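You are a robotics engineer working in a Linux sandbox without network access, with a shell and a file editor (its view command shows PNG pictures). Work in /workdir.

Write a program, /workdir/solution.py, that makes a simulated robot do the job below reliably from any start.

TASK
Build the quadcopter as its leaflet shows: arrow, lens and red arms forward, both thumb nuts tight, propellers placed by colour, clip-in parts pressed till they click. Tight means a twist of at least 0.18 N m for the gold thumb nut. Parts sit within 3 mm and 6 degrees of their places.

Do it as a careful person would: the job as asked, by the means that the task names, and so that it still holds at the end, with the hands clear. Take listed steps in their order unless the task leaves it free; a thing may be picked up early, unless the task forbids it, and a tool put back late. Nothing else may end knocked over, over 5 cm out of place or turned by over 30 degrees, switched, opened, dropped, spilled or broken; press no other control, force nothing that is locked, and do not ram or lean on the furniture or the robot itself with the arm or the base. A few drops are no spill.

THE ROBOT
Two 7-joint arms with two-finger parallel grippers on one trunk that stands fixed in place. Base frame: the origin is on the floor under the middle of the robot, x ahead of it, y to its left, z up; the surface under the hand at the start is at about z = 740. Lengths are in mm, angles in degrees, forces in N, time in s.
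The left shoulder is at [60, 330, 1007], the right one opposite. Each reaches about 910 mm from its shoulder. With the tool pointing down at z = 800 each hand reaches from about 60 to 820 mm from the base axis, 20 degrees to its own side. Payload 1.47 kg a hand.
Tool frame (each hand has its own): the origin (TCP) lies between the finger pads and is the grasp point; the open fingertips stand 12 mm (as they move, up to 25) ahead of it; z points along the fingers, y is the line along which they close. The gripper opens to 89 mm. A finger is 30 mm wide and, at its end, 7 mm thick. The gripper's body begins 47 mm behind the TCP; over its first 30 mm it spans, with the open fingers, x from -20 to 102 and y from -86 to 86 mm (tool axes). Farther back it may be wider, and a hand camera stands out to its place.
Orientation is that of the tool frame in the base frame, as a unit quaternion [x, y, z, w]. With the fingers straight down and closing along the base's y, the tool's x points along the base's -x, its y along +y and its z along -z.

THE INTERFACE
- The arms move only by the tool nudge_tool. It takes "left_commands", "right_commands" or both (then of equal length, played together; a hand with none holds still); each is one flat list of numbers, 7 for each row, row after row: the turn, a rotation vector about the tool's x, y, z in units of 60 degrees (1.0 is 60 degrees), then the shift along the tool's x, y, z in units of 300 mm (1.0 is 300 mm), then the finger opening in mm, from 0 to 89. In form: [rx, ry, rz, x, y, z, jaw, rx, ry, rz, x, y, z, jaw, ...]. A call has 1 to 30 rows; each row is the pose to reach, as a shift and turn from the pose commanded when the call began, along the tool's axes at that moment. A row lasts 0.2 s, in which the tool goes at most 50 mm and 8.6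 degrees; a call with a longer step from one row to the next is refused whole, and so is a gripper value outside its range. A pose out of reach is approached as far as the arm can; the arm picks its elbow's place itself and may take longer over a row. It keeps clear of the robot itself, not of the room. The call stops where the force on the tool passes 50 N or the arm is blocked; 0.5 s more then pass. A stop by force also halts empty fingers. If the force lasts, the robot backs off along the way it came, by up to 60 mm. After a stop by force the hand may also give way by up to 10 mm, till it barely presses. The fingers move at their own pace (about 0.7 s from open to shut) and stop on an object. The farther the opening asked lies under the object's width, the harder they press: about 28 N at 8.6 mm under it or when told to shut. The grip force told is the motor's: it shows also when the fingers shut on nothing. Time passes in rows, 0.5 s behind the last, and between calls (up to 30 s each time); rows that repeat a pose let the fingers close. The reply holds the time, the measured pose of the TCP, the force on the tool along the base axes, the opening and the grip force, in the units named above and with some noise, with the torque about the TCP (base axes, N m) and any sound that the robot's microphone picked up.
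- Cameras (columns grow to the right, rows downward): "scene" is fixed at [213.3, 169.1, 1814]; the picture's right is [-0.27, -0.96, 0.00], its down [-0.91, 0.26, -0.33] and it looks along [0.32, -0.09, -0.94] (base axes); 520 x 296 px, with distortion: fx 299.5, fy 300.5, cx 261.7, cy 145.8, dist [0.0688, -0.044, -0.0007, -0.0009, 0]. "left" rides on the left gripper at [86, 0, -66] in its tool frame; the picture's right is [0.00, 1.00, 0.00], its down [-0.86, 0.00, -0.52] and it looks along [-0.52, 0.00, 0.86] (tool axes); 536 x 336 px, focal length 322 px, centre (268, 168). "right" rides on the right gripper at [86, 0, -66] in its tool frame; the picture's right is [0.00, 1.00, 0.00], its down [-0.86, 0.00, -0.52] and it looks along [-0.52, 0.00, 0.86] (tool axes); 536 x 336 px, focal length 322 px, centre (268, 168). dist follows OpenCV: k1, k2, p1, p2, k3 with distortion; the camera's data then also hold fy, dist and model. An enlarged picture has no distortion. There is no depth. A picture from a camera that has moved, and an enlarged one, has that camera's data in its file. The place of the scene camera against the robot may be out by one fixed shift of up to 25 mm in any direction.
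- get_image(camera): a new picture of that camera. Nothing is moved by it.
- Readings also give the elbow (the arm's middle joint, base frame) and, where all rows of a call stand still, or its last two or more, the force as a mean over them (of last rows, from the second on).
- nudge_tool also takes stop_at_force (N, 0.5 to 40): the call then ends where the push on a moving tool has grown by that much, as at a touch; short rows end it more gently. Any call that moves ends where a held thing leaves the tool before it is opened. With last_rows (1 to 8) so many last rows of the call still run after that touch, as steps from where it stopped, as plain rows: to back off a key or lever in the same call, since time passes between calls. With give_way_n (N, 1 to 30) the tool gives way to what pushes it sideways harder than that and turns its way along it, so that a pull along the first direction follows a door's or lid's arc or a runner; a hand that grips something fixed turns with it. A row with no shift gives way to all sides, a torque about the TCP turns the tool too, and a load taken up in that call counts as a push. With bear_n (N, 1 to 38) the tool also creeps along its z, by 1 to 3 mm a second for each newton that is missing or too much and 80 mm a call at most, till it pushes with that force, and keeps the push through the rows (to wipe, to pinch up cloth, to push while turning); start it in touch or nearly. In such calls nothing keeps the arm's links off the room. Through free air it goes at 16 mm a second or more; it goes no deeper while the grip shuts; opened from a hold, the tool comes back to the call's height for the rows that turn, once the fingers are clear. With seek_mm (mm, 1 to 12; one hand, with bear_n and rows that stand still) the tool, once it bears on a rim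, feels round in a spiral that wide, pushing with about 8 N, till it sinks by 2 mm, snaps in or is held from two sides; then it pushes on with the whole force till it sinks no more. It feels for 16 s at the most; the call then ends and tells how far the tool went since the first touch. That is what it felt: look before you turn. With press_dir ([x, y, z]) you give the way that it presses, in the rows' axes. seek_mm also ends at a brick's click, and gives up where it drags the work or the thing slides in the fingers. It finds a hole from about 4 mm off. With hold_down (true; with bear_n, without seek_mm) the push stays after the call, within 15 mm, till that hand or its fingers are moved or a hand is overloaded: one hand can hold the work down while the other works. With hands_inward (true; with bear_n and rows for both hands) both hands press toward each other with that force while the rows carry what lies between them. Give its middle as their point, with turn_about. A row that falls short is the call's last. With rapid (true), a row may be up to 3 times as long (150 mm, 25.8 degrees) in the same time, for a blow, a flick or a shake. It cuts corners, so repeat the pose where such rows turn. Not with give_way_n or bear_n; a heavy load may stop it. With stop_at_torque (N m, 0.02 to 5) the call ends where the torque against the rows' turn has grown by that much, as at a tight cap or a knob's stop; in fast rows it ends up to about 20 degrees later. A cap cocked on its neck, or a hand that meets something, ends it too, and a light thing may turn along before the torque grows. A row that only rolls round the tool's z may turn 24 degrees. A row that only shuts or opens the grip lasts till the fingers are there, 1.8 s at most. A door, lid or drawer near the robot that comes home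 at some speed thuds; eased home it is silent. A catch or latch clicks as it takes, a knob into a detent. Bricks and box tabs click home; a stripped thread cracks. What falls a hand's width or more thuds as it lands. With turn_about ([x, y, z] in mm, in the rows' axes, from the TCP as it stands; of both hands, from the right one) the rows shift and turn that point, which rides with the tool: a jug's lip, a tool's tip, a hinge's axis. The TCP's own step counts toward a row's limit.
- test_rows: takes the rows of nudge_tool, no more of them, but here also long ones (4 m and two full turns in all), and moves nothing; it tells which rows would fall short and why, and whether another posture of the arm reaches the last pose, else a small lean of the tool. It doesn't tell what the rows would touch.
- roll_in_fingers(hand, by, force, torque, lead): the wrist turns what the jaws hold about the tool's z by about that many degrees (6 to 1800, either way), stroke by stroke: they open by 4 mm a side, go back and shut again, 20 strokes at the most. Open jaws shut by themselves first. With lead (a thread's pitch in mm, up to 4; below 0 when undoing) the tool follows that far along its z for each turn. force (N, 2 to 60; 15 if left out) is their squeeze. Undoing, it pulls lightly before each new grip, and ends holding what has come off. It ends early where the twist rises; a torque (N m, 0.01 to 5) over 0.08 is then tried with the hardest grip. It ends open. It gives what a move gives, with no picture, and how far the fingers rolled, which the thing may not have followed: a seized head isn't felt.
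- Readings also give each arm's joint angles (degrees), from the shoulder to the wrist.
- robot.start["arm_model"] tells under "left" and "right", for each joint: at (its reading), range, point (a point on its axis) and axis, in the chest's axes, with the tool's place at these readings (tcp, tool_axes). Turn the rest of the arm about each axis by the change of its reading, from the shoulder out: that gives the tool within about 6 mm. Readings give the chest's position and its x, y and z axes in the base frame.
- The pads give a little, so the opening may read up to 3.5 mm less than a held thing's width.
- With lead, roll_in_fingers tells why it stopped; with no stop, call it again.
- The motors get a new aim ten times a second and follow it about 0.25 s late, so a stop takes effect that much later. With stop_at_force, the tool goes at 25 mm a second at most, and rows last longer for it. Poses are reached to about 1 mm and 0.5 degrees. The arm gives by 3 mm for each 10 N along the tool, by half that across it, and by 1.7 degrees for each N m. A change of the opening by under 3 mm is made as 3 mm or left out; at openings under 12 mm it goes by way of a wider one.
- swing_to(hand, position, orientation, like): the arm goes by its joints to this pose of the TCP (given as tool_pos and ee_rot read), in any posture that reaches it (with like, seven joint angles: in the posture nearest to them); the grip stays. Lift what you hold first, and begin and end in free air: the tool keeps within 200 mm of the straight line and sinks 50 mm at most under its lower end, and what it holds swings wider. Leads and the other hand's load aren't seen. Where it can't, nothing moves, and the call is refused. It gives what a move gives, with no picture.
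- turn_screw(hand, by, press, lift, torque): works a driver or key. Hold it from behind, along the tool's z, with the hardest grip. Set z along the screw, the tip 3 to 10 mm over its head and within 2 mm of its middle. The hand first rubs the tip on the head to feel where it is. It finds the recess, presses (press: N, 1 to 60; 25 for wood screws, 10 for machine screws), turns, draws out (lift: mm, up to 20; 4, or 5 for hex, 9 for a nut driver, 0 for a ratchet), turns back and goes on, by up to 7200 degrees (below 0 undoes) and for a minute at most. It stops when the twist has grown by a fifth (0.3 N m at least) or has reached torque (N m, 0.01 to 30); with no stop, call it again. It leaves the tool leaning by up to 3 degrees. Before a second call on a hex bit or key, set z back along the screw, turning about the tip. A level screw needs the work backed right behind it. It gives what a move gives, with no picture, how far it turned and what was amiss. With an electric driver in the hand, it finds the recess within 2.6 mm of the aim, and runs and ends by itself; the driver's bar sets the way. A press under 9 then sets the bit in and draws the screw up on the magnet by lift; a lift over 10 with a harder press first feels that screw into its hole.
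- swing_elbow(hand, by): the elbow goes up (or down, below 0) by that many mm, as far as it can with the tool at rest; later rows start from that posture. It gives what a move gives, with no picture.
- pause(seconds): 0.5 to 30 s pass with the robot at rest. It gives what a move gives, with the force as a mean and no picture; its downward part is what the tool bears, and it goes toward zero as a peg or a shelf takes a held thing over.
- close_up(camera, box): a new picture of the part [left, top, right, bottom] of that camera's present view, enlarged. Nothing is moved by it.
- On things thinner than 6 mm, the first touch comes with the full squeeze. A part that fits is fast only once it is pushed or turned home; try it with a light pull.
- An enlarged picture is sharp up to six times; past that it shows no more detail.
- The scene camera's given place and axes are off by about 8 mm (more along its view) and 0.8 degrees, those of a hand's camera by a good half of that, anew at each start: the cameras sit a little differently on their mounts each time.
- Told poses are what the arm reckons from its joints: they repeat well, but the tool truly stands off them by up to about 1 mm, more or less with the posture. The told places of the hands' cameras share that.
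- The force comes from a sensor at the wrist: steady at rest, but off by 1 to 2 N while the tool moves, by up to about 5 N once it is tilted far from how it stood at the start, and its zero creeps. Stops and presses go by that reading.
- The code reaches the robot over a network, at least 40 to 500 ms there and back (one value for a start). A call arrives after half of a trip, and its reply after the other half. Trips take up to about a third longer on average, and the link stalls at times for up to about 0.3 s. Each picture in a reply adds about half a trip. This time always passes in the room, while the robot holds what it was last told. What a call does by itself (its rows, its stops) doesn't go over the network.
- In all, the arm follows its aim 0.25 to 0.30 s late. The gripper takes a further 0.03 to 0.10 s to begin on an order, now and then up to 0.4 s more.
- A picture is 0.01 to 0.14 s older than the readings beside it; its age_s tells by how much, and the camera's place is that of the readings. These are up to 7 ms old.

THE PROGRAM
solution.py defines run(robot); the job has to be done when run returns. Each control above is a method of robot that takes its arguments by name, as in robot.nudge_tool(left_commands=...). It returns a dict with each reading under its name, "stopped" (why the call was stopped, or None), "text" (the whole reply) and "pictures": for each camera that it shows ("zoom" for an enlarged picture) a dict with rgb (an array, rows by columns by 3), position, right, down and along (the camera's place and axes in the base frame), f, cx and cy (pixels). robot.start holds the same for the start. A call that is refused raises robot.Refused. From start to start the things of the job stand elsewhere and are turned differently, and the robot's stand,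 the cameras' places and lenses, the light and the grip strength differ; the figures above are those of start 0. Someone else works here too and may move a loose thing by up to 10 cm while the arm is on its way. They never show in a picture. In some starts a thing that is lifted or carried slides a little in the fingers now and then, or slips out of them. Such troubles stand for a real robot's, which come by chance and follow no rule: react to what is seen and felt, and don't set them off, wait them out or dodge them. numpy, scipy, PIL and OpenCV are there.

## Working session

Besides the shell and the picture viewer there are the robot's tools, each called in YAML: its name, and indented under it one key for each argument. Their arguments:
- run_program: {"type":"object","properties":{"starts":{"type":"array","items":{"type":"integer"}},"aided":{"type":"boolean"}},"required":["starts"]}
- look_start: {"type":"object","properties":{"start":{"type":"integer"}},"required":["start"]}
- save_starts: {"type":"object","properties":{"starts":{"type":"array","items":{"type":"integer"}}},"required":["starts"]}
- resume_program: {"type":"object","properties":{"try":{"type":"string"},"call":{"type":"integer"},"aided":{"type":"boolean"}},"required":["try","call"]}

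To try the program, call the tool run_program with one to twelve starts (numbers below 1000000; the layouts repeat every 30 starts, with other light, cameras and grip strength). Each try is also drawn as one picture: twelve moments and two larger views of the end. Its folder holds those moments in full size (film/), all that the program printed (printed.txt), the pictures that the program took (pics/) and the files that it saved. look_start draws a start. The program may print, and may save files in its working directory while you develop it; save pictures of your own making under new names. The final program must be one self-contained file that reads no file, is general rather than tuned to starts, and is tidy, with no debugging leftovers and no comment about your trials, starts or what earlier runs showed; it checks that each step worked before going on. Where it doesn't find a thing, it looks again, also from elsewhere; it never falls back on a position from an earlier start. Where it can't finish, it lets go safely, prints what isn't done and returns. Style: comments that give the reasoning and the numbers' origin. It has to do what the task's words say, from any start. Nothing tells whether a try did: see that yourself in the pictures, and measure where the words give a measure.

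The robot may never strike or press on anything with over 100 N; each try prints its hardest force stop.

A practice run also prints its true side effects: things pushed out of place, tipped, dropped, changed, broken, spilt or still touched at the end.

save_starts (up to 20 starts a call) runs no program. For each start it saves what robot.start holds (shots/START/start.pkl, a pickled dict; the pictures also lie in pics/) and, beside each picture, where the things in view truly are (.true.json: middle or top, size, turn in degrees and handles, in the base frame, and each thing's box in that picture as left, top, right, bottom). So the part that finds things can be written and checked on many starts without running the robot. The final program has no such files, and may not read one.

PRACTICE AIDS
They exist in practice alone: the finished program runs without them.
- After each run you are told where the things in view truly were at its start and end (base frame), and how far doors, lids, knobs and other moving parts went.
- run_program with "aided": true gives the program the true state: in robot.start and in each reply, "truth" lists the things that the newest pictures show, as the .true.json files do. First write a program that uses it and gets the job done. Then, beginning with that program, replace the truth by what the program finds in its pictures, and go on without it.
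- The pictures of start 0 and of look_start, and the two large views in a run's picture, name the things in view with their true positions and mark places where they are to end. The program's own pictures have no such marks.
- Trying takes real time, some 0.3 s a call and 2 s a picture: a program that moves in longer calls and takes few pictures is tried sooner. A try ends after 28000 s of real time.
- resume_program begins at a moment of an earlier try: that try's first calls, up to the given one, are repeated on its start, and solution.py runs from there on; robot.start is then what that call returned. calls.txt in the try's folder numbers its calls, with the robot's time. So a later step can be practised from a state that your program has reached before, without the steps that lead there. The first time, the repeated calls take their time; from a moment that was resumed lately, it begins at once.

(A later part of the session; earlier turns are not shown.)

```bash
cd /workdir; cat src/h_job.py
```

```text
# ---------------------------------------------------------------------------
# The job
# ---------------------------------------------------------------------------
class Step:
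    """One part to mount.

    seat: its pose in the hub's frame. entry: how far over the seat it first meets what guides it.
    clips: whether it clicks. lean: how far the tool may lean meanwhile.
    """

    def __init__(self, name, kind, seat, entry, clips, lean=25):
        self.name, self.kind, self.entry, self.clips, self.lean = name, kind, entry, clips, lean
        # Push fits take up to 30 N. The other parts slide on, and a nut takes its thread, at 5 N or so.
        self.push = 35 if clips else 9
        self.bases = ARMS if kind in PROPELLERS else [PLATE] if kind is BATTERY else [HUB]  # what it goes on
        # Heights are known to within 2 mm, so a part that gets this low is surely in its guide.
        self.rim = max(entry - 3, 4)
        self.hover = max(entry + 14, 45 - seat[2, 3])  # how far over the seat it is aimed: clear of its guide and the pins
        turns = kind.folds or 24
        self.seats = [seat @ turn(Z, 360 * k / turns) for k in range(turns)]


CORNERS = {"front right": 45, "front left": 135, "rear left": 225, "rear right": 315}
# In the leaflet's order. The propellers lie across their arms, where the fingers have most room.
STEPS = (
    [Step("flight controller", CONTROLLER, shift(z=12), 5.3, True)]
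    + [Step(corner + " arm", RED_ARM if "front" in corner else WHITE_ARM, turn(Z, angle) @ shift(100), 17, False)
       for corner, angle in CORNERS.items()]
    + [Step("top plate", PLATE, shift(z=34), 14.5, False)]
    + [Step(end + " thumb nut", NUT, shift(0, y, 37), 11.5, False) for end, y in (("front", 56), ("rear", -56))]
    + [Step("battery", BATTERY, shift(z=37), 11, True), Step("GPS mast", MAST, shift(0, -87, 12), 21, True, 70),
       Step("nose camera", CAMERA, shift(0, 90, 12), 9.5, True)]
    + [Step(corner + " propeller", kind, turn(Z, CORNERS[corner]) @ shift(150, 0, 52.4) @ turn(Z, 90), 9.6, True)
       for corner, kind in (("front right", ORANGE), ("rear left", ORANGE), ("front left", GREEN), ("rear right", GREEN))])

THREAD, LEAD = 4.8, 0.8  # a nut takes its thread this far over its seat, and goes down this much a turn
# N m. The task asks for 0.18, and the wrist's reading is good to about 0.02.
TIGHT, TIGHT_ENOUGH = 0.28, 0.21
TRIES = 12
# Where a part is tried when it stands on the rim of its seat, in mm toward the camera and
# sideways. A seat catches a part from about 1.2 mm off, and depth is what a picture tells worst.
GROPES = [(0, 0), (1.5, 0), (-1.5, 0), (0, 1.5), (0, -1.5), (3, 0), (-3, 0), (1.5, 1.5), (-1.5, -1.5), (1.5, -1.5), (-1.5, 1.5)]
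# Spots over which six pictures, each about 720 by 450 mm, cover the bench; and others between them.
FIRST_LOOKS = [(420, 350), (740, 380), (720, 40), (480, -20), (420, -350), (740, -380)]
SECOND_LOOKS = [(x, y) for y, xs in ((450, (380, 600, 800)), (170, (760, 560, 340)),
                                     (-170, (340, 560, 760)), (-480, (800, 600, 380))) for x in xs]


class Builder(Worker):
    # -- getting ready --

    def get_to_know(self):
        """Surveys the bench and calibrates both cameras on the hub plate."""
        bench, self.bench.things = self.bench, []
        by_hand = self.overview(FIRST_LOOKS)
        for hand, pictures in by_hand.items():
            hand.grey = bench_grey(pictures)
            for picture in pictures:
                picture.balance(hand.grey)
        pictures = sum(by_hand.values(), [])
        bench.find_leaflets(pictures)
        bench.take_stock(pictures, [HUB], together=False)
        if not bench.all_of(HUB):
            bench.take_stock(sum(self.overview(SECOND_LOOKS, 330).values(), []), [HUB], together=False)
        if not bench.all_of(HUB):
            raise Trouble("the hub plate is nowhere to be seen")
        levels = []
        for hand in (self.rig.right, self.rig.left):
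            views = self.views(hand, bench.hub, [(330, -110, 22), (210, -50, 30), (230, 10, 12), (420, 60, 15), (220, 120, 30)])
            hand.correction, T, count = calibrate(views, HUB, bench.hub.T)
            if count < 3:
                raise Trouble("the hub plate didn't show clearly enough")
            bench.move_hub(T)
            levels.append(T[2, 3])
            for picture in by_hand[hand]:
                picture.camera = picture.told @ hand.correction
        bench.level = np.mean(levels)
        bench.find_leaflets(pictures)
        bench.take_stock(pictures, BOARDS + PARTS)
        if bench.missing():
            bench.take_stock(sum(self.overview(SECOND_LOOKS, 330).values(), []), BOARDS + PARTS)
        bench.find_foreign(pictures)
        self.ready = True

    def look_again(self):
        """A new survey. What is missing then is sought on top of other things, and from nearer and other places."""
        bench = self.bench
        pictures = sum(self.overview(FIRST_LOOKS).values(), [])
        bench.refresh(pictures)
        # A poor fit may be a chance likeness; it is believed only when no more pictures are to be had.
        bench.take_stock(pictures, PARTS, 0.6)
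        if bench.missing():
            near = self.views(self.nearest_hand(bench.hub.middle), bench.hub, [(330, 0, 0), (300, -60, 25), (300, 60, 25)], 130)
            bench.fit_core(near, 3)
            self.look_on_seat(near)
            bench.take_stock(near + pictures, PARTS, 0.6, perched=True)
        if bench.missing():
            pictures = sum(self.overview(SECOND_LOOKS, 330).values(), [])
            bench.refresh(pictures)
            bench.take_stock(pictures, PARTS, 0.6)
            bench.take_stock(near + pictures, PARTS, perched=True)
        if bench.missing():
            bench.duds = []

    def look_on_seat(self, pictures):
        """A part that slipped on its way down may have dropped right into its guide."""
        bench = self.bench
        for step in self.undone()[:1]:
            thing = Thing(step.kind, bench.hub.T @ step.seats[0])
            thing.step, thing.home, thing.seat = step, step.seats[0], step.seats[0]
            if step.kind in bench.missing() and not bench.mounted(step) and self.over_seat(thing, pictures, 0.6)[0]:
                bench.things.append(thing)

    def clear(self, site):
        """Moves the loose parts out of the way of a quadcopter built there."""
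        self.bench.kept_free = [(step.kind.shape, site @ step.seats[0]) for step in STEPS] + [(HUB.shape, site)]
        for thing in self.planner.in_the_way(site):
            self.move_aside(thing)

    def move_aside(self, thing):
        """Lays a loose part on a free spot, or else shoves it into the open; tells whether either could be done."""
        pictures = self.locate(thing, self.nearest_hand(thing.middle))
        pick = self.planner.any_pick(thing)
        if pick:
            self.take(pick, pictures)
            self.lay_aside(pick.hand)
        return bool(pick) or self.shove(thing)

    def settle_hub(self):
        """Draws the hub plate to where both hands reach all of the finished quadcopter."""
        planner, hub = self.planner, self.bench.hub
        site = planner.site()
        if site is None:
            return
        self.clear(site)
        for pick in itertools.islice(planner.picks(hub, self.rig.hands), 40):
            goals = sorted((site, site @ turn(Z, 180)), key=lambda T: abs(pick.hand.roll(T @ pick.grasp.T)))
            goals = [T for T in goals if planner.can_set(pick.hand, T @ pick.grasp.T, pick.grasp.pinch.width, hub)]
            if goals:
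                self.take(pick, [])
                self.put_down(pick.hand, goals[0])
                return self.find_hub(self.views(pick.hand, hub, [(260, 0, 18)]), 4)
        raise Trouble("the hub plate can't be taken")

    def find_hub(self, pictures, mm=2.0):
        if not self.bench.fit_core(pictures, mm):
            raise Trouble("the quadcopter isn't where it was")

    # -- one part --

    def fetch(self, step):
        """Ends with a part in a hand, held so that it can go to its seat; returns that hand."""
        bench, planner, kind = self.bench, self.planner, step.kind
        for _ in range(5):
            if not bench.loose(kind):
                raise Trouble(f"no {kind.name} is in sight")
            plans = {thing: planner.direct(thing, step, self.rig.hands) for thing in bench.loose(kind)}
            thing = min(plans, key=lambda thing: (plans[thing].cost if plans[thing] else 50) - 100 * thing.seen - 200 * bench.perched(thing))
            pictures = self.locate(thing, plans[thing].hand if plans[thing] else self.nearest_hand(thing.middle))
            direct = planner.direct(thing, step, self.rig.hands)
            relay = None if direct and direct.cost < 5 else planner.relay(thing, kind.rests[:1])
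            if relay and direct and (thing.laid or relay.cost > direct.cost - 1):
                relay = None
            pick = relay or direct or planner.handover(thing, step)
            rest = np.argmax(kind.rests @ thing.T[2, :3])
            if pick is None:
                # It may at least be brought to a better rest, or to a better place.
                pick = relay = rest > 1 and planner.relay(thing, kind.rests[:rest]) or planner.any_pick(thing)
            if pick is None:
                if not self.shove(thing) and not any(self.move_aside(other) for other in bench.neighbours(thing)):
                    raise Trouble(f"the fingers can't get at the {kind.name}")
                continue
            self.take(pick, pictures)
            hand = pick.hand if pick in (relay, direct) else self.hand_over(pick.hand, step)
            # Which way an arrow or a label faces is sure only once it has been seen from above.
            sure = rest == 0 or kind not in (CONTROLLER, BATTERY)
            if sure and pick is not relay and self.seat_of(hand, step) is not None:
                return hand
            self.lay_aside(hand, step)
            thing.laid = True
        raise Trouble(f"no good hold was found on the {kind.name}")

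    def seat_of(self, hand, step):
        """The seat to which the held part can go as it is held, or None."""
        tool, pinch = inv(hand.load.T), hand.load.pinch
        if not pinch.firm or lean_of(tool) > step.lean + 12:
            return None
        # Should the fingertips land on the seat's rim just before the part is home, a fingertip does the rest.
        return self.planner.seat_for(hand, shift(z=2.5) @ tool, pinch.width, step, spare=-1.5)

    def aim(self, hand, step, seat):
        """Looks at the held part and its seat in one picture, so that the camera's errors cancel."""
        bench, load = self.bench, hand.load
        over = bench.hub.T @ seat @ inv(load.T)
        # Right over its motor, a propeller and the fingers would hide the shaft.
        aside = min((28, -28), key=lambda mm: abs(hand.arm.span(over @ shift(y=mm)) - 480)) * (step.kind in PROPELLERS)
        hover = pose(over[:3, 1] * aside + Z * step.hover) @ over
        if gap(hand.tool, hover)[0] < 60:
            hand.follow([shift(z=max(0, hover[2, 3] - hand.tool[2, 3])) @ hand.tool, hover], mm=15)
        else:
            self.travel(hand, hover)
        picture = hand.picture()
        if not self.check_load(hand, picture) or self.seat_of(hand, step) is None:
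            raise Trouble(f"the {step.kind.name} has shifted in the fingers")
        picture.hands.append((step.kind.shape, picture.tool @ load.T))
        hand.tool = picture.tool
        base = self.find_base(step, picture)
        return base.T @ inv(base.home) @ seat

    def find_base(self, step, picture):
        """Measures the part on which a step's seat is."""
        bench = self.bench
        base = min((thing for thing in bench.built() if thing.kind in step.bases), key=lambda thing: gap(thing.seat, step.seats[0])[0])
        found = bench.fit_core([picture], 2) and base.kind not in ARMS
        # The top plate hides nearly all of the hub; then the arms show that this hasn't moved.
        witnesses = [base] + [thing for thing in bench.built() if thing.kind in ARMS and step.kind is PLATE]
        if not any(bench.fit_mounted(thing, [picture]) for thing in witnesses) and not found:
            raise Trouble("the quadcopter isn't where it was")
        return base

    def push(self, hand, home, force, rim=np.inf):
        """Lowers the tool from free air and presses, till a click, that force or 5 mm under the height home.

        More than rim over home it presses lightly only. Returns how far over home it got.
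        """
        zero, clicks, guarded, trace = hand.force, self.rig.clicks, False, []
        for _ in range(40):
            load, height = hand.force - zero, hand.tool[2, 3] - home
            trace.append('%.1f:%.0f' % (height, load[2]))
            if self.rig.clicks > clicks or height < -4.5 or load[2] > (min(force, 11) if height > rim else force):
                break
            # After a touch the hand gives way till it barely presses, so a plain step has to follow.
            guarded = not guarded and load[2] < 1.2 and height > 1
            if guarded:
                hand.follow([shift(z=-height - 3) @ hand.tool], mm=3, stop_at_force=3)
            else:
                # The arm gives 0.15 mm to a newton from the side; most of that is given up at each step.
                hand.nudge([shift(*0.1 * load[:2], -1.5) @ hand.tool] * 2)
        log('PUSH', *trace, 'CLICK' * (self.rig.clicks - clicks), load)
        # The spring is taken out of the arm, all but 4 N, or it would plunge when the fingers open.
        hand.nudge([shift(*0.1 * load[:2], 0.28 * max(0, load[2] - 4)) @ hand.tool] * 2)
        return height

    def insert(self, hand, step):
        """Takes the held part to its seat and presses it on."""
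        load, clicks = hand.load, self.rig.clicks
        seat = self.seat_of(hand, step)
        for ahead, aside in GROPES:
            place = self.aim(hand, step, seat)
            goal = place @ inv(load.T)
            goal = pose(carry(turn(Z, yaw_of(goal)), (ahead, aside, 0))) @ goal
            hand.follow([shift(z=step.entry + 12) @ goal, shift(z=step.entry + 5) @ goal], mm=8, stop_at_force=5)
            if gap(hand.tool, shift(z=step.entry + 5) @ goal)[0] > 3:
                raise Trouble(f"something is in the way of the {step.name}")
            height = self.push(hand, goal[2, 3], step.push, step.rim)
            self.mind_load(hand)
            if height < step.rim or self.rig.clicks > clicks:
                break
        else:
            raise Trouble(f"the {step.name} didn't go onto its seat")
        thing = load.thing
        thing.T, thing.step, thing.home, thing.seat = place, step, seat, inv(self.bench.hub.T) @ place
        self.bench.things.append(thing)
        self.let_go(hand, load.pinch.width)
        thing.fast = self.rig.clicks > clicks if step.clips else abs(height) < 2.5 and step.kind is not NUT
        self.rise(hand)
        return thing

    def over_seat(self, thing, pictures, least=0.4):
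        """Whether that share of a part's outline shows over its seat; and the pose that fits best."""
        # A nut waits on its thread, and a part that hasn't clicked may stand anywhere in its guide.
        heights = [THREAD] if thing.kind is NUT and not thing.rolled else np.arange(0, 1 if thing.fast else thing.step.rim, 3.0)
        for picture in pictures:
            picture.blockers = self.bench.hiders(thing)
        fit = max((fit_pose(thing.kind.shape, shift(z=up) @ thing.T, pictures, stiffness(2, 1.5, thing.anchor), (3, 2, 1, 0.7))
                   for up in heights), key=lambda fit: fit.merit)
        off = inv(thing.T) @ fit.T
        miss = carry(off, thing.anchor) - thing.anchor
        near = norm(miss[:2]) < 2.5 and miss[2] < heights[-1] + 3.5 and angle_between(off[:3, 2], Z) < 6
        return near and fit.share > least, fit.T

    def verify(self, thing):
        """Makes sure by sight that a part stands over its seat."""
        hand = min(self.rig.hands, key=lambda hand: hand.parked)
        # A glance from where the hand is will do if the part was felt to go on; else it takes two views.
        if (thing.fast or thing.kind is NUT) and not hand.parked:
            pictures = [self.picture_of(hand, None)]
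            if self.bench.fit_core(pictures, 2) and self.over_seat(thing, pictures)[0]:
                return
        pictures = self.views(hand, thing, [(230, -45, 25), (230, 45, 35)], 90)
        self.find_hub(pictures)
        seated, T = self.over_seat(thing, pictures)
        if not seated:
            thing.T = T
            self.unseat(thing)

    def unseat(self, thing):
        """A part that isn't on its seat counts as loose again, and will be picked up anew."""
        name, thing.step, thing.seat, thing.fast = thing.step.name, None, None, False
        raise Trouble(f"the {name} isn't on its seat")

    def press_on(self, thing, force):
        """Presses on a mounted part with shut fingers; returns how far over its seat it stands."""
        plan = self.planner.fingertip(thing)
        if plan is None:
            raise Trouble(f"no fingertip gets at the {thing.step.name}")
        (hand, T), was = plan, thing.T
        hand.jaw = 0.0
        self.travel(hand, shift(z=45) @ T)
        base = self.find_base(thing.step, self.picture_of(hand, None))
        T = base.T @ inv(base.home) @ thing.home @ inv(was) @ T
        self.slide(hand, shift(z=35) @ T)
        height = self.push(hand, T[2, 3], force, thing.step.rim + 2)
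        self.rise(hand)
        return height

    def tighten(self, nut):
        """One hand holds the hub, or it would turn along; the other runs the nut down."""
        turner, over, pick = self.planner.on_nut(nut)
        turner.jaw = NUT.shape.high[0] * 2 + 12
        self.travel(turner, shift(z=35) @ over)
        self.grip(pick, [], alone=False)
        left = max(0, THREAD - nut.rolled / 360 * LEAD)
        picture = self.picture_of(turner, carry(nut.T, NUT.shape.points), nut)
        fit = fit_pose(NUT.shape, shift(z=left) @ nut.T, [picture], stiffness(0.5, (1.5, 1.5, 0.3)), (3, 2, 1, 0.7))
        if fit.share < 0.35:
            raise Trouble("the thumb nut isn't on its stud")
        over = shift(*(fit.T - nut.T)[:2, 3]) @ over
        self.slide(turner, shift(z=left) @ over, slow=True)
        twists = []
        for _ in range(6):
            # The fingers follow the nut down, but no farther than its seat.
            lead = LEAD * np.clip((turner.tool[2, 3] - over[2, 3]) / 2, 0.05, 1)
            reply = self.rig.call("roll_in_fingers", hand=turner.name, by=1800, force=15, torque=TIGHT, lead=float(lead))
            nut.rolled += abs(reply.get("fingers rolled", 0))
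            log('ROLL', rel(over, turner.tool), reply[turner.name + '_torque'], reply['stopped'], pick.hand.force, nut.rolled)
            # Weak fingers slip short of the twist asked for; the reply then tells how much they gave.
            told = re.search(r"about ([\d.]+) N m", reply["stopped"] or "")
            if reply["stopped"]:
                twists.append(TIGHT if "torque asked" in reply["stopped"] else float(told[1]) if told else 0.0)
                if twists[-1] in (0, TIGHT) or len(twists) > 2:
                    break
        self.let_go(turner, 28)
        self.let_go(pick.hand, pick.grasp.pinch.width)
        self.rise(turner)
        self.park(pick.hand)
        if max(twists, default=0) < TIGHT_ENOUGH:
            raise Trouble("the thumb nut didn't come tight")
        # A twist that rises after far too few turns may be a jam.
        if nut.rolled < 0.6 * 360 * THREAD / LEAD and self.press_on(nut, 4) > 2.5:
            raise Trouble("the thumb nut is stuck over its seat")
        nut.fast = True

    def mount(self, step):
        thing = self.bench.mounted(step)
        if thing is None:
            self.clear(self.bench.hub.T)
            thing = self.insert(self.fetch(step), step)
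        if not (step.clips and thing.fast):
            self.verify(thing)
        if step.kind is NUT:
            self.tighten(thing)
        elif not thing.fast:
            clicks = self.rig.clicks
            height = self.press_on(thing, step.push)
            thing.fast = self.rig.clicks > clicks if step.clips else abs(height) < 2.5
            if not thing.fast:
                self.unseat(thing)

    def inspect(self):
        """Every clip that was heard to take has to hold still."""
        clipped = [thing for thing in self.bench.built() if thing.step and thing.step.clips]
        for thing in reversed(clipped):
            if self.rig.clicks < len(clipped) and thing.kind is not CONTROLLER:
                self.verify(thing)
                self.press_on(thing, thing.step.push)

    def turn_back(self, arm):
        """Turns a mounted arm to the middle of its play. The plate may clamp it, so the hub is held."""
        bench = self.bench
        pick, hold = self.planner.on_beam(arm)
        if hold is None:
            return
        hand = pick.hand
        hand.jaw = pick.grasp.opening(pick.spare)
        self.travel(hand, arm.T @ pick.T @ shift(z=-APPROACH))
        self.grip(hold, [], alone=False)
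        self.grip(pick, [], alone=False)
        # Both of the robot's arms give, so the angle is measured anew after each turn.
        for _ in range(6):
            arm.T = hand.tool @ hand.load.T
            angle = heading((inv(arm.T) @ bench.hub.T @ arm.home)[:3, 0])
            log('ANGLE', angle, hand.force)
            if not 0.5 < abs(angle) < 6:
                break
            hand.follow([turned_about(hand.tool, carry(arm.T, ROOT), turn(Z, angle))], mm=1.5, stop_at_force=12)
            if not bench.fit_core([self.picture_of(hand, None)], 2, least=40):
                break
        arm.T, arm.seat = bench.hub.T @ arm.home, arm.home
        self.empty_hands()
        self.park(self.rig.other(hand))

    def straighten(self, mm):
        """The arms have play on their pins, and the nuts work them askew. No motor is left more than mm aside."""
        bench = self.bench
        for _ in range(3):
            pictures = self.views(self.nearest_hand(bench.hub.middle), bench.hub, [(340, -90, 10), (340, 90, 10)], 110)
            self.find_hub(pictures)
            arms = [arm for arm in bench.built() if arm.kind in ARMS and bench.fit_mounted(arm, pictures)]
            askew = [arm for arm in arms if abs(carry(inv(arm.home) @ arm.seat, MOTOR)[1]) > mm]
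            log('ARMS', [np.round(carry(inv(arm.home) @ arm.seat, MOTOR) - MOTOR, 1) for arm in arms])
            if not askew:
                return
            for arm in askew:
                self.turn_back(arm)

    # -- when something goes wrong --

    def empty_hands(self):
        for hand in self.rig.hands:
            load = hand.load
            if load and load.thing in self.bench.things:
                self.let_go(hand, load.pinch.width)
        for hand in self.rig.hands:
            self.rise(hand)
        for hand in self.rig.hands:
            if hand.load:
                self.lay_aside(hand)

    def persist(self, action, *arguments, tries=TRIES):
        """Tries an action again and again, each time with empty hands and after a fresh look."""
        for self.attempt in range(tries):
            try:
                if self.attempt:
                    self.empty_hands()
                    if self.ready:
                        self.look_again()
                action(*arguments)
                return True
            except Exception as trouble:  # also a refused call, or a fit that has nothing to go by
                print(f"Trouble: {trouble}.")
        return False

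    def undone(self):
        return [step for step in STEPS if not getattr(self.bench.mounted(step), "fast", False)]

    def build(self):
        going = self.persist(self.get_to_know) and self.persist(self.settle_hub)
        return self.go_on(going)

    def go_on(self, going=True):
        # The last check may find a part gone from its seat; there is a second round for that.
        for first in (True, False):
            for step in self.undone():
                going = going and self.persist(self.mount, step)
                # The hub's ends are still free to be held now. Of the 3 mm that a propeller may be off,
                # 1 mm is kept for the error of the measurement.
                if going and step.name == "rear thumb nut":
                    self.persist(self.straighten, 2, tries=4)
            if going and first:
                self.persist(self.straighten, 2.8, tries=2)
            going = going and self.persist(self.inspect)
        self.ready = False
        self.persist(self.stand_back)
        return self.undone()

    def stand_back(self):
        self.empty_hands()
        for hand in self.rig.hands:
            self.park(hand)


def run(robot):
    undone = Builder(robot).build()
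    print("Not done: " + ", ".join(step.name for step in undone) + "." if undone else "The quadcopter is built.")
```

```bash
cd /workdir; cat src/f_plans.py
```

```text
# ---------------------------------------------------------------------------
# Choosing grasps and places
# ---------------------------------------------------------------------------
CLEAR = 115.0  # nothing on the bench stands higher than this, the built mast (97 mm) included
# Height of the TCP over a nut's underside while it is turned: the fingertips then pass 2.5 mm
# over the battery's frame, which stands 11 mm high.
NUT_GRIP = 13.5 + tip_reach(26)
SWEPT = Shape([("body", prism(circle(100), -46, 25)), ("body", prism(circle(216), -300, -46))])  # by a rolling hand
# The middle lines of the finished quadcopter, in the hub's frame.
SPINE = np.array([carry(turn(Z, a), (r, 0, 0)) for a in range(45, 360, 90) for r in range(0, 151, 15)]
                 + [(0, y, 0) for y in range(-105, 106, 15)])
# The height at which a fingertip presses, if not the top: on an arm's root, and inside the plate's frame.
PRESS_LEVEL = {RED_ARM: 34, WHITE_ARM: 34, PLATE: 3}
MEETING_SPOTS = np.array([(540, 0), (470, 0), (600, 0), (540, 140), (540, -140), (450, 220), (450, -220)])
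APPROACH = 55.0  # length of the straight, slow way in to a grasp


class Grasp:
    """A pose of the tool in a part's frame, on one of its pinches."""

    def __init__(self, kind, pinch, T, cost):
        self.kind, self.pinch, self.T, self.cost = kind, pinch, T, cost
        self.shut = whole_hand(round(pinch.width))

    def opening(self, spare):
        return min(89, round(self.pinch.width) + 2 * spare)

    def fits(self):
        """Whether nothing but the pads would touch the part."""
        return all(room(whole_hand(self.opening(spare)), self.T, [(self.kind.shape, np.eye(4))], 1) > 0.4 for spare in (1, 5))


@functools.lru_cache(maxsize=None)
def grasps_of(kind, aside=0):
    """All ways to take a kind: each pinch, from all round it, at several depths, either way round.

    The pinch lies aside mm from the pads' middle line.
    """
    grasps = []
    for pinch in kind.pinches:
        first = -Z if abs(pinch.across[2]) < 0.5 else X
        for angle in np.arange(0, 360, 7.5):
            along = carry(turn(pinch.across, angle), first)
            half = np.abs(along) @ pinch.half
            for overlap, y, x in itertools.product((15, 11.5, 8.7, 6.5, 5), (pinch.across, -pinch.across), {aside, -aside}):
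                if overlap < 2 * half + 7:
                    T = pose(pinch.middle, np.c_[np.cross(y, along), y, along]) @ shift(x, 0, overlap - half - tip_reach(pinch.width))
                    grasps.append(Grasp(kind, pinch, T, pinch.cost + 0.05 * max(0, 12 - overlap) ** 2 + aside / 5))
    return grasps, np.array([grasp.T for grasp in grasps]), np.array([grasp.cost for grasp in grasps])


def lean_of(T):
    """Degrees by which the fingers of one or many tool poses point away from straight down."""
    return np.degrees(np.arccos(np.clip(-T[..., 2, 2], -1, 1)))


def lowest_tip(grasps, tools):
    """The height of the fingertips' lowest corner for each grasp, from its tool pose."""
    tips = np.array([tip_reach(grasp.pinch.width) for grasp in grasps])
    return tools[:, 2, 3] + tips * tools[:, 2, 2] - 15 * np.abs(tools[:, 2, 0])


def laying_cost(kind, up, aside=0):
    """What each grasp costs when the part is laid on the bench with it, in that rest."""
    grasps, local, _ = grasps_of(kind, aside)
    tools = lying(kind, up, 0, 0, 0, 0) @ local
    lays = (lean_of(tools) < 80) & (np.abs(tools[:, 2, 1]) < 0.2) & (lowest_tip(grasps, tools) > 1.2)
    return np.where(lays, 0.02 * lean_of(tools), np.inf)


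def levelled(kind, T):
    """A round part's pose with its y level, so that one of its pinches closes level."""
    if kind.folds or abs(T[2, 2]) > 0.999:
        return T
    return T @ turn(Z, heading(T[2, :3]))


class Pick:
    """A grasp that a hand can make on a thing where it lies.

    spare is the gap to each open finger. T is the tool's pose in the thing's frame; it differs
    from the grasp's where the fingers come askew and turn the thing square as they shut.
    """

    def __init__(self, hand, thing, grasp, T, spare, cost):
        self.hand, self.thing, self.grasp, self.T, self.spare, self.cost = hand, thing, grasp, T, spare, cost


class Planner:
    def __init__(self, rig, bench):
        self.rig, self.bench = rig, bench
        self.failed = []  # (hand, tool pose) at which a grasp has gone wrong

    def above(self, hand, T, bodies):
        """The pose in free air over T, and its posture; bodies are what the tool carries, itself included."""
        rise = max(0, self.bench.level + CLEAR - min(lowest(shape, T @ local) for shape, local in bodies))
        inward = unit((hand.shoulder - T[:3, 3]) * (1, 1, 0))
        for slant in (0, 0.5, 1, -0.5) if rise else (0,):
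            high = pose(rise * (Z + slant * inward)) @ T
            joints = hand.arm.posture(high)
            if joints is not None and all(self.bench.behind(shape, high @ local) > 5 for shape, local in bodies):
                return high, joints
        return None

    def reaches(self, hand, T, shape):
        """Whether the hand can go to T, back from it along its fingers, and up from either."""
        back = T @ shift(z=-APPROACH)
        # On its way up the wrist passes the shoulder's height, and the elbow folds no closer than that.
        return all(hand.arm.span(P) > 255 and hand.arm.posture(P) is not None and self.above(hand, P, [(shape, np.eye(4))])
                   for P in (T, back))

    def picks(self, thing, hands, extra=0.0, skew=0, aside=0, budget=600):
        """The grasps that can be made on a thing, cheapest first. extra is a further cost for each grasp."""
        thing.T = levelled(thing.kind, thing.T)
        grasps, local, cost = grasps_of(thing.kind, aside)
        squared = turned_about(thing.T, thing.middle, turn(Z, skew))
        tools, lean = squared @ local, lean_of(squared @ local)
        corner = lowest_tip(grasps, tools)
        cost = np.where((lean < 80) & (corner > self.bench.floor(thing.middle) - 7), cost + extra + 0.02 * lean + abs(skew) / 8, np.inf)
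        cost[corner < self.bench.level + 1.5] = np.inf
        queue = []
        for hand in hands:
            stretch = norm(wrist_of(tools) - hand.shoulder)
            total = np.where(stretch < 722, cost + stretch / 1000, np.inf)
            # After a failure the same grasp is avoided, and to a lesser degree the same posture.
            for who, old in self.failed:
                total += 2.5 * (np.abs(tools - old)[:, :3] @ (1, 1, 1, 0.1) < 0.6).all(1)
                total += 1.5 * (who is hand) * (norm(wrist_of(tools) - wrist_of(old)) < 90)
            queue += [(total[i], len(queue) + i, hand, i) for i in np.flatnonzero(np.isfinite(total))]
        queue = [(total, n, hand, grasps[i]) for n, (total, _, hand, i) in enumerate(queue)]
        heapq.heapify(queue)
        while queue and budget:
            total, n, hand, entry = heapq.heappop(queue)
            if isinstance(entry, Pick):
                yield entry
                continue
            T = squared @ entry.T
            if not entry.fits or hand.arm.posture(T) is None:
                continue
            budget -= 1
            least = self.bench.room(entry.shut, T, thing, enough=5)
            for spare in (8, 5, 3) if least > 1.2 else ():
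                opened = whole_hand(entry.opening(spare))
                gaps = [self.bench.room(opened, T @ shift(z=-back), thing, enough=5) for back in (0, APPROACH / 2)]
                if min(gaps) > 1.2 and (not skew or room(opened, T, [thing.body]) > 1.5):
                    if self.reaches(hand, T, opened):
                        # Tight places and a wrist near its end stop cost more; it waits for its turn again.
                        total += 0.25 * (5 - min(gaps + [least])) + 0.15 * (8 - spare) + abs(hand.roll(T)) / 300
                        heapq.heappush(queue, (total, n, hand, Pick(hand, thing, entry, inv(thing.T) @ T, spare, total)))
                    break

    def can_set(self, hand, T, width, *but, spare=0.8):
        """Whether the hand can let go of something that wide at T."""
        shapes = [whole_hand(min(89, round(width) + wider)) for wider in (0, 8)]
        return (hand.arm.posture(T) is not None and all(self.bench.room(shape, T, *but, enough=spare + 1) > spare for shape in shapes)
                and self.reaches(hand, T, shapes[1]))

    def seat_for(self, hand, tool, width, step, *but, spare=0.8):
        """Of the seats that are all right for a part, the one that suits the hand best; tool is in the part's frame."""
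        hub, bodies = self.bench.hub.T, [(whole_hand(round(width)), np.eye(4)), (step.kind.shape, inv(tool))]
        for seat in sorted(step.seats, key=lambda seat: abs(hand.roll(hub @ seat @ tool))):
            T = hub @ seat @ tool
            if self.can_set(hand, T, width, *but, spare=spare) and self.above(hand, shift(z=step.hover) @ T, bodies):
                return seat
        return None

    def mounting_cost(self, step):
        """What each grasp costs when the part is pressed home with it."""
        grasps, local, _ = grasps_of(step.kind)
        lean = lean_of(local)
        firm = np.array([grasp.pinch.firm for grasp in grasps])
        cost = np.where(firm & (lean < step.lean + 1), 0.04 * lean, np.inf)
        if step.kind is MAST:
            # Only a camera on the side of the rod sees the rod's end, and only one that looks down sees the socket too.
            cost += 3 * ramp(lean, 45, 68)
            cost[local[:, 2, 0] > -0.3] = np.inf
        if step.kind is CAMERA:
            # From behind, the thumb nut hides its frame.
            cost[local[:, 1, 0] < -0.5] = np.inf
        return cost

    def direct(self, thing, step, hands):
        """A pick after which the part can go straight to its seat."""
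        for pick in itertools.islice(self.picks(thing, hands, self.mounting_cost(step)), 60):
            if self.seat_for(pick.hand, pick.grasp.T, pick.grasp.pinch.width, step, thing) is not None:
                return pick
        return None

    def free_spots(self, hand, kind, *but):
        """Places on the bare bench with room for a part and the fingers round it, handiest first."""
        others = self.bench.bodies(*but) + self.bench.kept_free
        taken = cKDTree(np.vstack([carry(T, shape.probes)[:, :2] for shape, T in others] + [self.bench.foreign]))
        spots = np.array([(x, hand.side * y) for x in range(250, 700, 20) for y in range(-200, 520, 20)], float)
        spare = np.minimum(taken.query(spots)[0] - 10, spots[:, 0] - self.bench.edge - 25) - kind.shape.radius
        cost = norm(spots - (400, hand.side * 230)) - 5 * np.minimum(spare, 45)
        good = [spots[i] for i in np.argsort(cost) if spare[i] > 5 and self.bench.floor(spots[i]) == self.bench.level]
        chosen = []
        for spot in good:
            if len(chosen) < 4 and all(norm(spot - other) > 70 for other in chosen):
                chosen.append(spot)
        return chosen

    def rest_for(self, hand, thing, tool, width, rests, step=None, fall=0.4):
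        """Where the hand can lay a part down, if possible so that it can then go straight to its seat.

        Where the fingertips reach lower than the part, it may be left to fall by so many mm.
        """
        kind, options, spots = thing.kind, [], self.free_spots(hand, thing.kind, thing)
        for number, up in enumerate(rests):
            if not kind.folds and abs(up[2]) < 0.99:
                # A round part lies on any side: take the one on which the fingers close level.
                side = unit(np.cross(tool[:3, 1], Z) if abs(tool[2, 1]) < 0.7 else tool[:3, 2] * (1, 1, 0))
                sides = [s * side * np.sqrt(1 - up[2] ** 2) + up[2] * Z for s in (-1, 1)]
            else:
                sides = [up]
            for up in sides:
                lift = max(0, 1.2 - lowest(whole_hand(round(width)), lying(kind, up, 0, 0, 0, 0) @ tool))
                if lean_of(swing(up, Z) @ tool) < 80 and lift <= fall:
                    for (rank, spot), yaw in itertools.product(enumerate(spots), range(0, 360, 30)):
                        T = lying(kind, up, yaw, *spot, self.bench.level + lift)
                        options.append((10 * number + rank + abs(hand.roll(T @ tool)) / 180, len(options), T))
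        feasible = (T for _, _, T in sorted(options)[:100] if self.can_set(hand, T @ tool, width, thing))
        best, least, was = None, np.inf, thing.T
        for T in itertools.islice(feasible, 14 if step else 1):
            thing.T = T
            onward = step and self.direct(thing, step, self.rig.hands)
            thing.T, cost = was, onward.cost if onward else 50
            if cost < least:
                best, least = T, cost
            if least < 4:
                break
        return best

    def relay(self, thing, rests):
        """A pick after which the part can be laid down nearby in one of these rests."""
        # In a tight place the fingers may have to come askew, or take the part with the pads' edge.
        for skew, aside in ((0, 0), (0, 5), (12, 0), (-12, 0), (0, 10), (24, 0), (-24, 0)):
            extra = np.min([laying_cost(thing.kind, up, aside) for up in rests], axis=0) if thing.kind is not MAST else 0.0
            for pick in itertools.islice(self.picks(thing, self.rig.hands, extra, skew, aside), 25):
                if self.rest_for(pick.hand, thing, pick.grasp.T, pick.grasp.pinch.width, rests) is not None:
                    return pick
        return None

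    def any_pick(self, thing):
        """A pick after which a part can be laid down in any rest; failing that, any at all; or None."""
        return self.relay(thing, thing.kind.rests) or next(self.picks(thing, self.rig.hands), None)

    def shove(self, thing):
        """For a part that can't be pinched: a hand, its pose with shut fingers behind it, and a way into the open; or None."""
        bench, shut, options = self.bench, whole_hand(0), []
        for angle in range(0, 360, 15):
            way = carry(turn(Z, angle), 45 * X)
            places = [pose(way * share) @ thing.T for share in (0.15, 0.3, 0.5, 0.75, 1)]
            before, after = (room(thing.kind.shape, T, bench.hiders(thing), 40) for T in (thing.T, places[-1]))
            if (after > min(before + 4, 39) and bench.holds(thing.middle + 2 * way)
                    and all(room(thing.kind.shape, T, bench.bodies(thing)) > -2.5 for T in places)):
                options.append((after, angle, way))
        tips = (*thing.middle[:2], max(bench.floor(thing.middle), lowest(*thing.body)) + 3 + tip_reach(0))
        # Pushed at its far end, a long part may only swing round, so that is the last resort.
        for farthest, (_, angle, way) in itertools.product((60, 130), sorted(options, reverse=True)):
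            for aside, yaw in itertools.product((0, 6, -6, 12, -12), range(angle, angle + 360, 45)):
                poses = (tool_at(tips + carry(turn(Z, angle), (-back, aside, 0)), yaw) for back in range(10, farthest, 3))
                T = next((T for T in poses if room(shut, T, [thing.body]) > 2.5), None)
                if T is not None and all(bench.room(shut, pose(way * share) @ T, thing, enough=2) > 1.5 for share in (0, 0.3, 0.6, 1)):
                    for hand in self.rig.hands:
                        if abs(hand.roll(T)) < 120 and self.reaches(hand, T, shut) and self.reaches(hand, pose(way) @ T, shut):
                            return hand, T, way
        return None

    def meeting(self, giver, thing, tool, width, step, gap=2.5, worst=np.inf):
        """How the other hand can take a part over: cost, grasp and the part's pose in the air, or None.

        gap is what has to stay between the hands; grasps that cost more than worst aren't tried.
        """
        kind, taker = thing.kind, self.rig.other(giver)
        grasps, local, cost = grasps_of(kind)
        # Failing a grasp that mounts the part, one that lays it down the right way up will do.
        cost = cost + np.minimum(self.mounting_cost(step), np.where(laying_cost(kind, kind.rests[0]) < 1, 4, np.inf))
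        cost[local[:, :3, 2] @ tool[:3, 2] > 0.2] = np.inf
        placed = 0
        for i in np.argsort(cost)[:600]:
            grasp = grasps[i]
            if cost[i] >= worst or placed > 5:
                break
            pairs = ((round(width), grasp.opening(6)), (round(width) + 10, grasp.opening(0)))
            if all(room(whole_hand(b), grasp.T, [(whole_hand(min(89, a)), tool)], 3) > gap for a, b in pairs) and grasp.fits:
                T, placed = self.meeting_place(giver, tool, taker, grasp.T), placed + 1
                if T is not None:
                    return cost[i], grasp, T
        return None

    def meeting_place(self, giver, given, taker, taken):
        """A pose of the part before the chest at which both hands come from their own sides."""
        left, right = (given, taken) if giver.side > 0 else (taken, given)
        apart, mean = unit(right[:3, 2] - left[:3, 2]), left[:3, 2] + right[:3, 2]
        level = swing(apart, Y)
        # If the part should fall, it is better off beside the quadcopter than on it.
        for x, y in sorted(MEETING_SPOTS, key=lambda spot: -min(220, norm(spot - self.bench.hub.T[:2, 3]))):
            options = []
            for angle in range(0, 360, 20):
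                T, postures = shift(x, y, self.bench.level + 260) @ turn(Y, angle) @ level, []
                for (hand, tool), back in itertools.product(((giver, given), (taker, taken)), (0, APPROACH + 60)):
                    postures.append(hand.arm.posture(T @ tool @ shift(z=-back)))
                    if postures[-1] is None or self.bench.behind(whole_hand(40), T @ tool @ shift(z=-back)) < 8:
                        break
                else:
                    ease = sum(np.abs(joints[[4, 6]]).sum() for joints in postures) / 600 + (T[:3, :3] @ mean)[2]
                    options.append((ease, len(options), T))
            if options:
                return min(options)[2]
        return None

    def handover(self, thing, step):
        """The pick after which the other hand can take the part over best."""
        tried, best, least = set(), None, np.inf
        for pick in itertools.islice(self.picks(thing, self.rig.hands), 300):
            if pick.cost > least:
                break
            grasp = pick.grasp
            alike = (grasp.pinch.width, *np.round([*grasp.pinch.middle, grasp.cost, lean_of(grasp.T) / 30], 0))
            if alike not in tried:
                tried.add(alike)
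                meeting = self.meeting(pick.hand, thing, grasp.T, grasp.pinch.width, step, worst=least - pick.cost)
                if meeting:
                    best, least = pick, pick.cost + meeting[0]
        return best

    def steadying(self, thing, worker, shape, at):
        """A pick on the hub's end that is far from a built part, clear of the hand that works there; or None."""
        holder, hub, options = self.rig.other(worker), self.bench.hub, []
        # The mast and the propellers stand beside the gripper's body, whose shape is known less well than the fingers'.
        spare = 6 if any(other.kind is MAST for other in self.bench.built()) else 1.5
        for grasp in grasps_of(HUB)[0]:
            T = hub.T @ grasp.T
            if grasp.pinch.middle[1] * thing.seat[1, 3] < 0 and lean_of(T) < 62:
                apart = norm(wrist_of(T) - wrist_of(at))
                options.append((grasp.cost + lean_of(T) / 30 - min(apart, 260) / 50 + abs(holder.roll(T)) / 180, len(options), grasp))
        for cost, _, grasp in sorted(options):
            T = hub.T @ grasp.T
            if (grasp.fits and room(whole_hand(grasp.opening(6)), T, [(shape, at)], 12) > 10
                    and all(self.can_set(holder, T @ shift(z=-back), grasp.opening(2), hub, spare=spare) for back in (0, 25))):
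                return Pick(holder, hub, grasp, grasp.T, 6, cost)
        return None

    def by_side(self, thing):
        """Both hands; first the one on whose side of the hub a built part is."""
        return sorted(self.rig.hands, key=lambda hand: -hand.side * (thing.middle - self.bench.hub.middle)[1])

    def on_nut(self, nut):
        """A hand, its pose over a nut, and the other hand's hold on the hub."""
        for hand in self.by_side(nut):
            # Half-way through its range, the wrist can roll either way.
            over = tool_at(carry(nut.T, (0, 0, NUT_GRIP)), heading(nut.middle - hand.shoulder))
            hold = self.reaches(hand, over, whole_hand(40)) and self.steadying(nut, hand, SWEPT, over)
            if hold:
                return hand, over, hold
        raise Trouble("the hands have no room to turn the nut and hold the quadcopter")

    def on_beam(self, arm):
        """A pick on a mounted arm's beam and the other hand's hold on the hub; either may be None."""
        grasps, local, _ = grasps_of(arm.kind)
        beam = np.array([grasp.pinch.width == 18 for grasp in grasps]) & (lean_of(local) < 25)
        # Best is a grasp far from the root, with the camera facing the hub.
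        pick = next(self.picks(arm, self.by_side(arm)[:1], np.where(beam, -local[:, 0, 3] / 20 - local[:, 0, 0], np.inf)), None)
        return pick, pick and self.steadying(arm, pick.hand, whole_hand(40), arm.T @ pick.T)

    def fingertip(self, thing):
        """A hand and its pose for pressing on the middle of a mounted part with shut fingers, or None."""
        top = carry(thing.T, thing.anchor + Z * PRESS_LEVEL.get(thing.kind, thing.kind.shape.high[2]))
        for hand in sorted(self.rig.hands, key=lambda hand: hand.parked):
            for roll in (0, 30, -30, 60, -60, 90, -90):
                T = tool_at(top + Z * tip_reach(0), heading(top - hand.shoulder) + roll)
                if self.bench.room(whole_hand(0), T, thing, enough=2) > 1 and self.reaches(hand, T, whole_hand(0)):
                    return hand, T
        return None

    def in_the_way(self, site):
        """The loose parts that lie where the quadcopter or the fingers beside it will be."""
        spine = cKDTree(carry(site, SPINE)[:, :2])
        return [thing for kind in PARTS for thing in self.bench.loose(kind)
                if spine.query(carry(thing.T, kind.shape.probes)[:, :2])[0].min() < 38]

    def site(self):
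        """Where to build: a pose of the hub at which both hands reach all four motors; None if it may stay."""
        bench, hub = self.bench, self.bench.hub
        motors = SPINE[norm(SPINE) > 149]
        trees = [(thing, cKDTree(carry(thing.T, thing.kind.shape.probes)[:, :2])) for thing in bench.things if thing is not hub]
        places = [pose((*hub.T[:2, 3], bench.level)) @ turn(Z, heading(hub.T[:3, 0]))]
        places += [shift(x, y, bench.level) @ turn(Z, yaw)
                   for x in range(340, 561, 20) for y in range(-120, 121, 20) for yaw in (0, -15, 15)]
        points = np.array([carry(T, SPINE)[:, :2] for T in places])
        ends = np.array([carry(T, motors)[:, :2] for T in places])
        stretch = np.max([norm(ends - hand.shoulder[:2]).max(1) for hand in self.rig.hands], axis=0)
        # A part that is dropped near the bench's edge might go over it.
        margin = points[..., 0].min(1) - bench.edge
        cost = np.where((stretch < 700) & (margin > 30), stretch / 200 + ramp(stretch, 660, 700) + 0.7 * ramp(margin, 100, 50), np.inf)
        # With the studs side by side, each hand turns the nut on its side while the other holds the far end.
        cost[0] += -0.5 if abs(hub.T[1, 1]) > 0.93 else np.inf
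        for thing, tree in trees:
            distance = tree.query(points)[0].min(1)
            # An arm's motor is 16 mm in radius, and the fingers beside an arm reach out 30 mm.
            cost += np.where(distance < 28, 100, 0) if thing.kind in BOARDS else 3 * (distance < 40) + ramp(distance, 70, 40)
        best = int(np.argmin(cost))
        return places[best] if best else None
```

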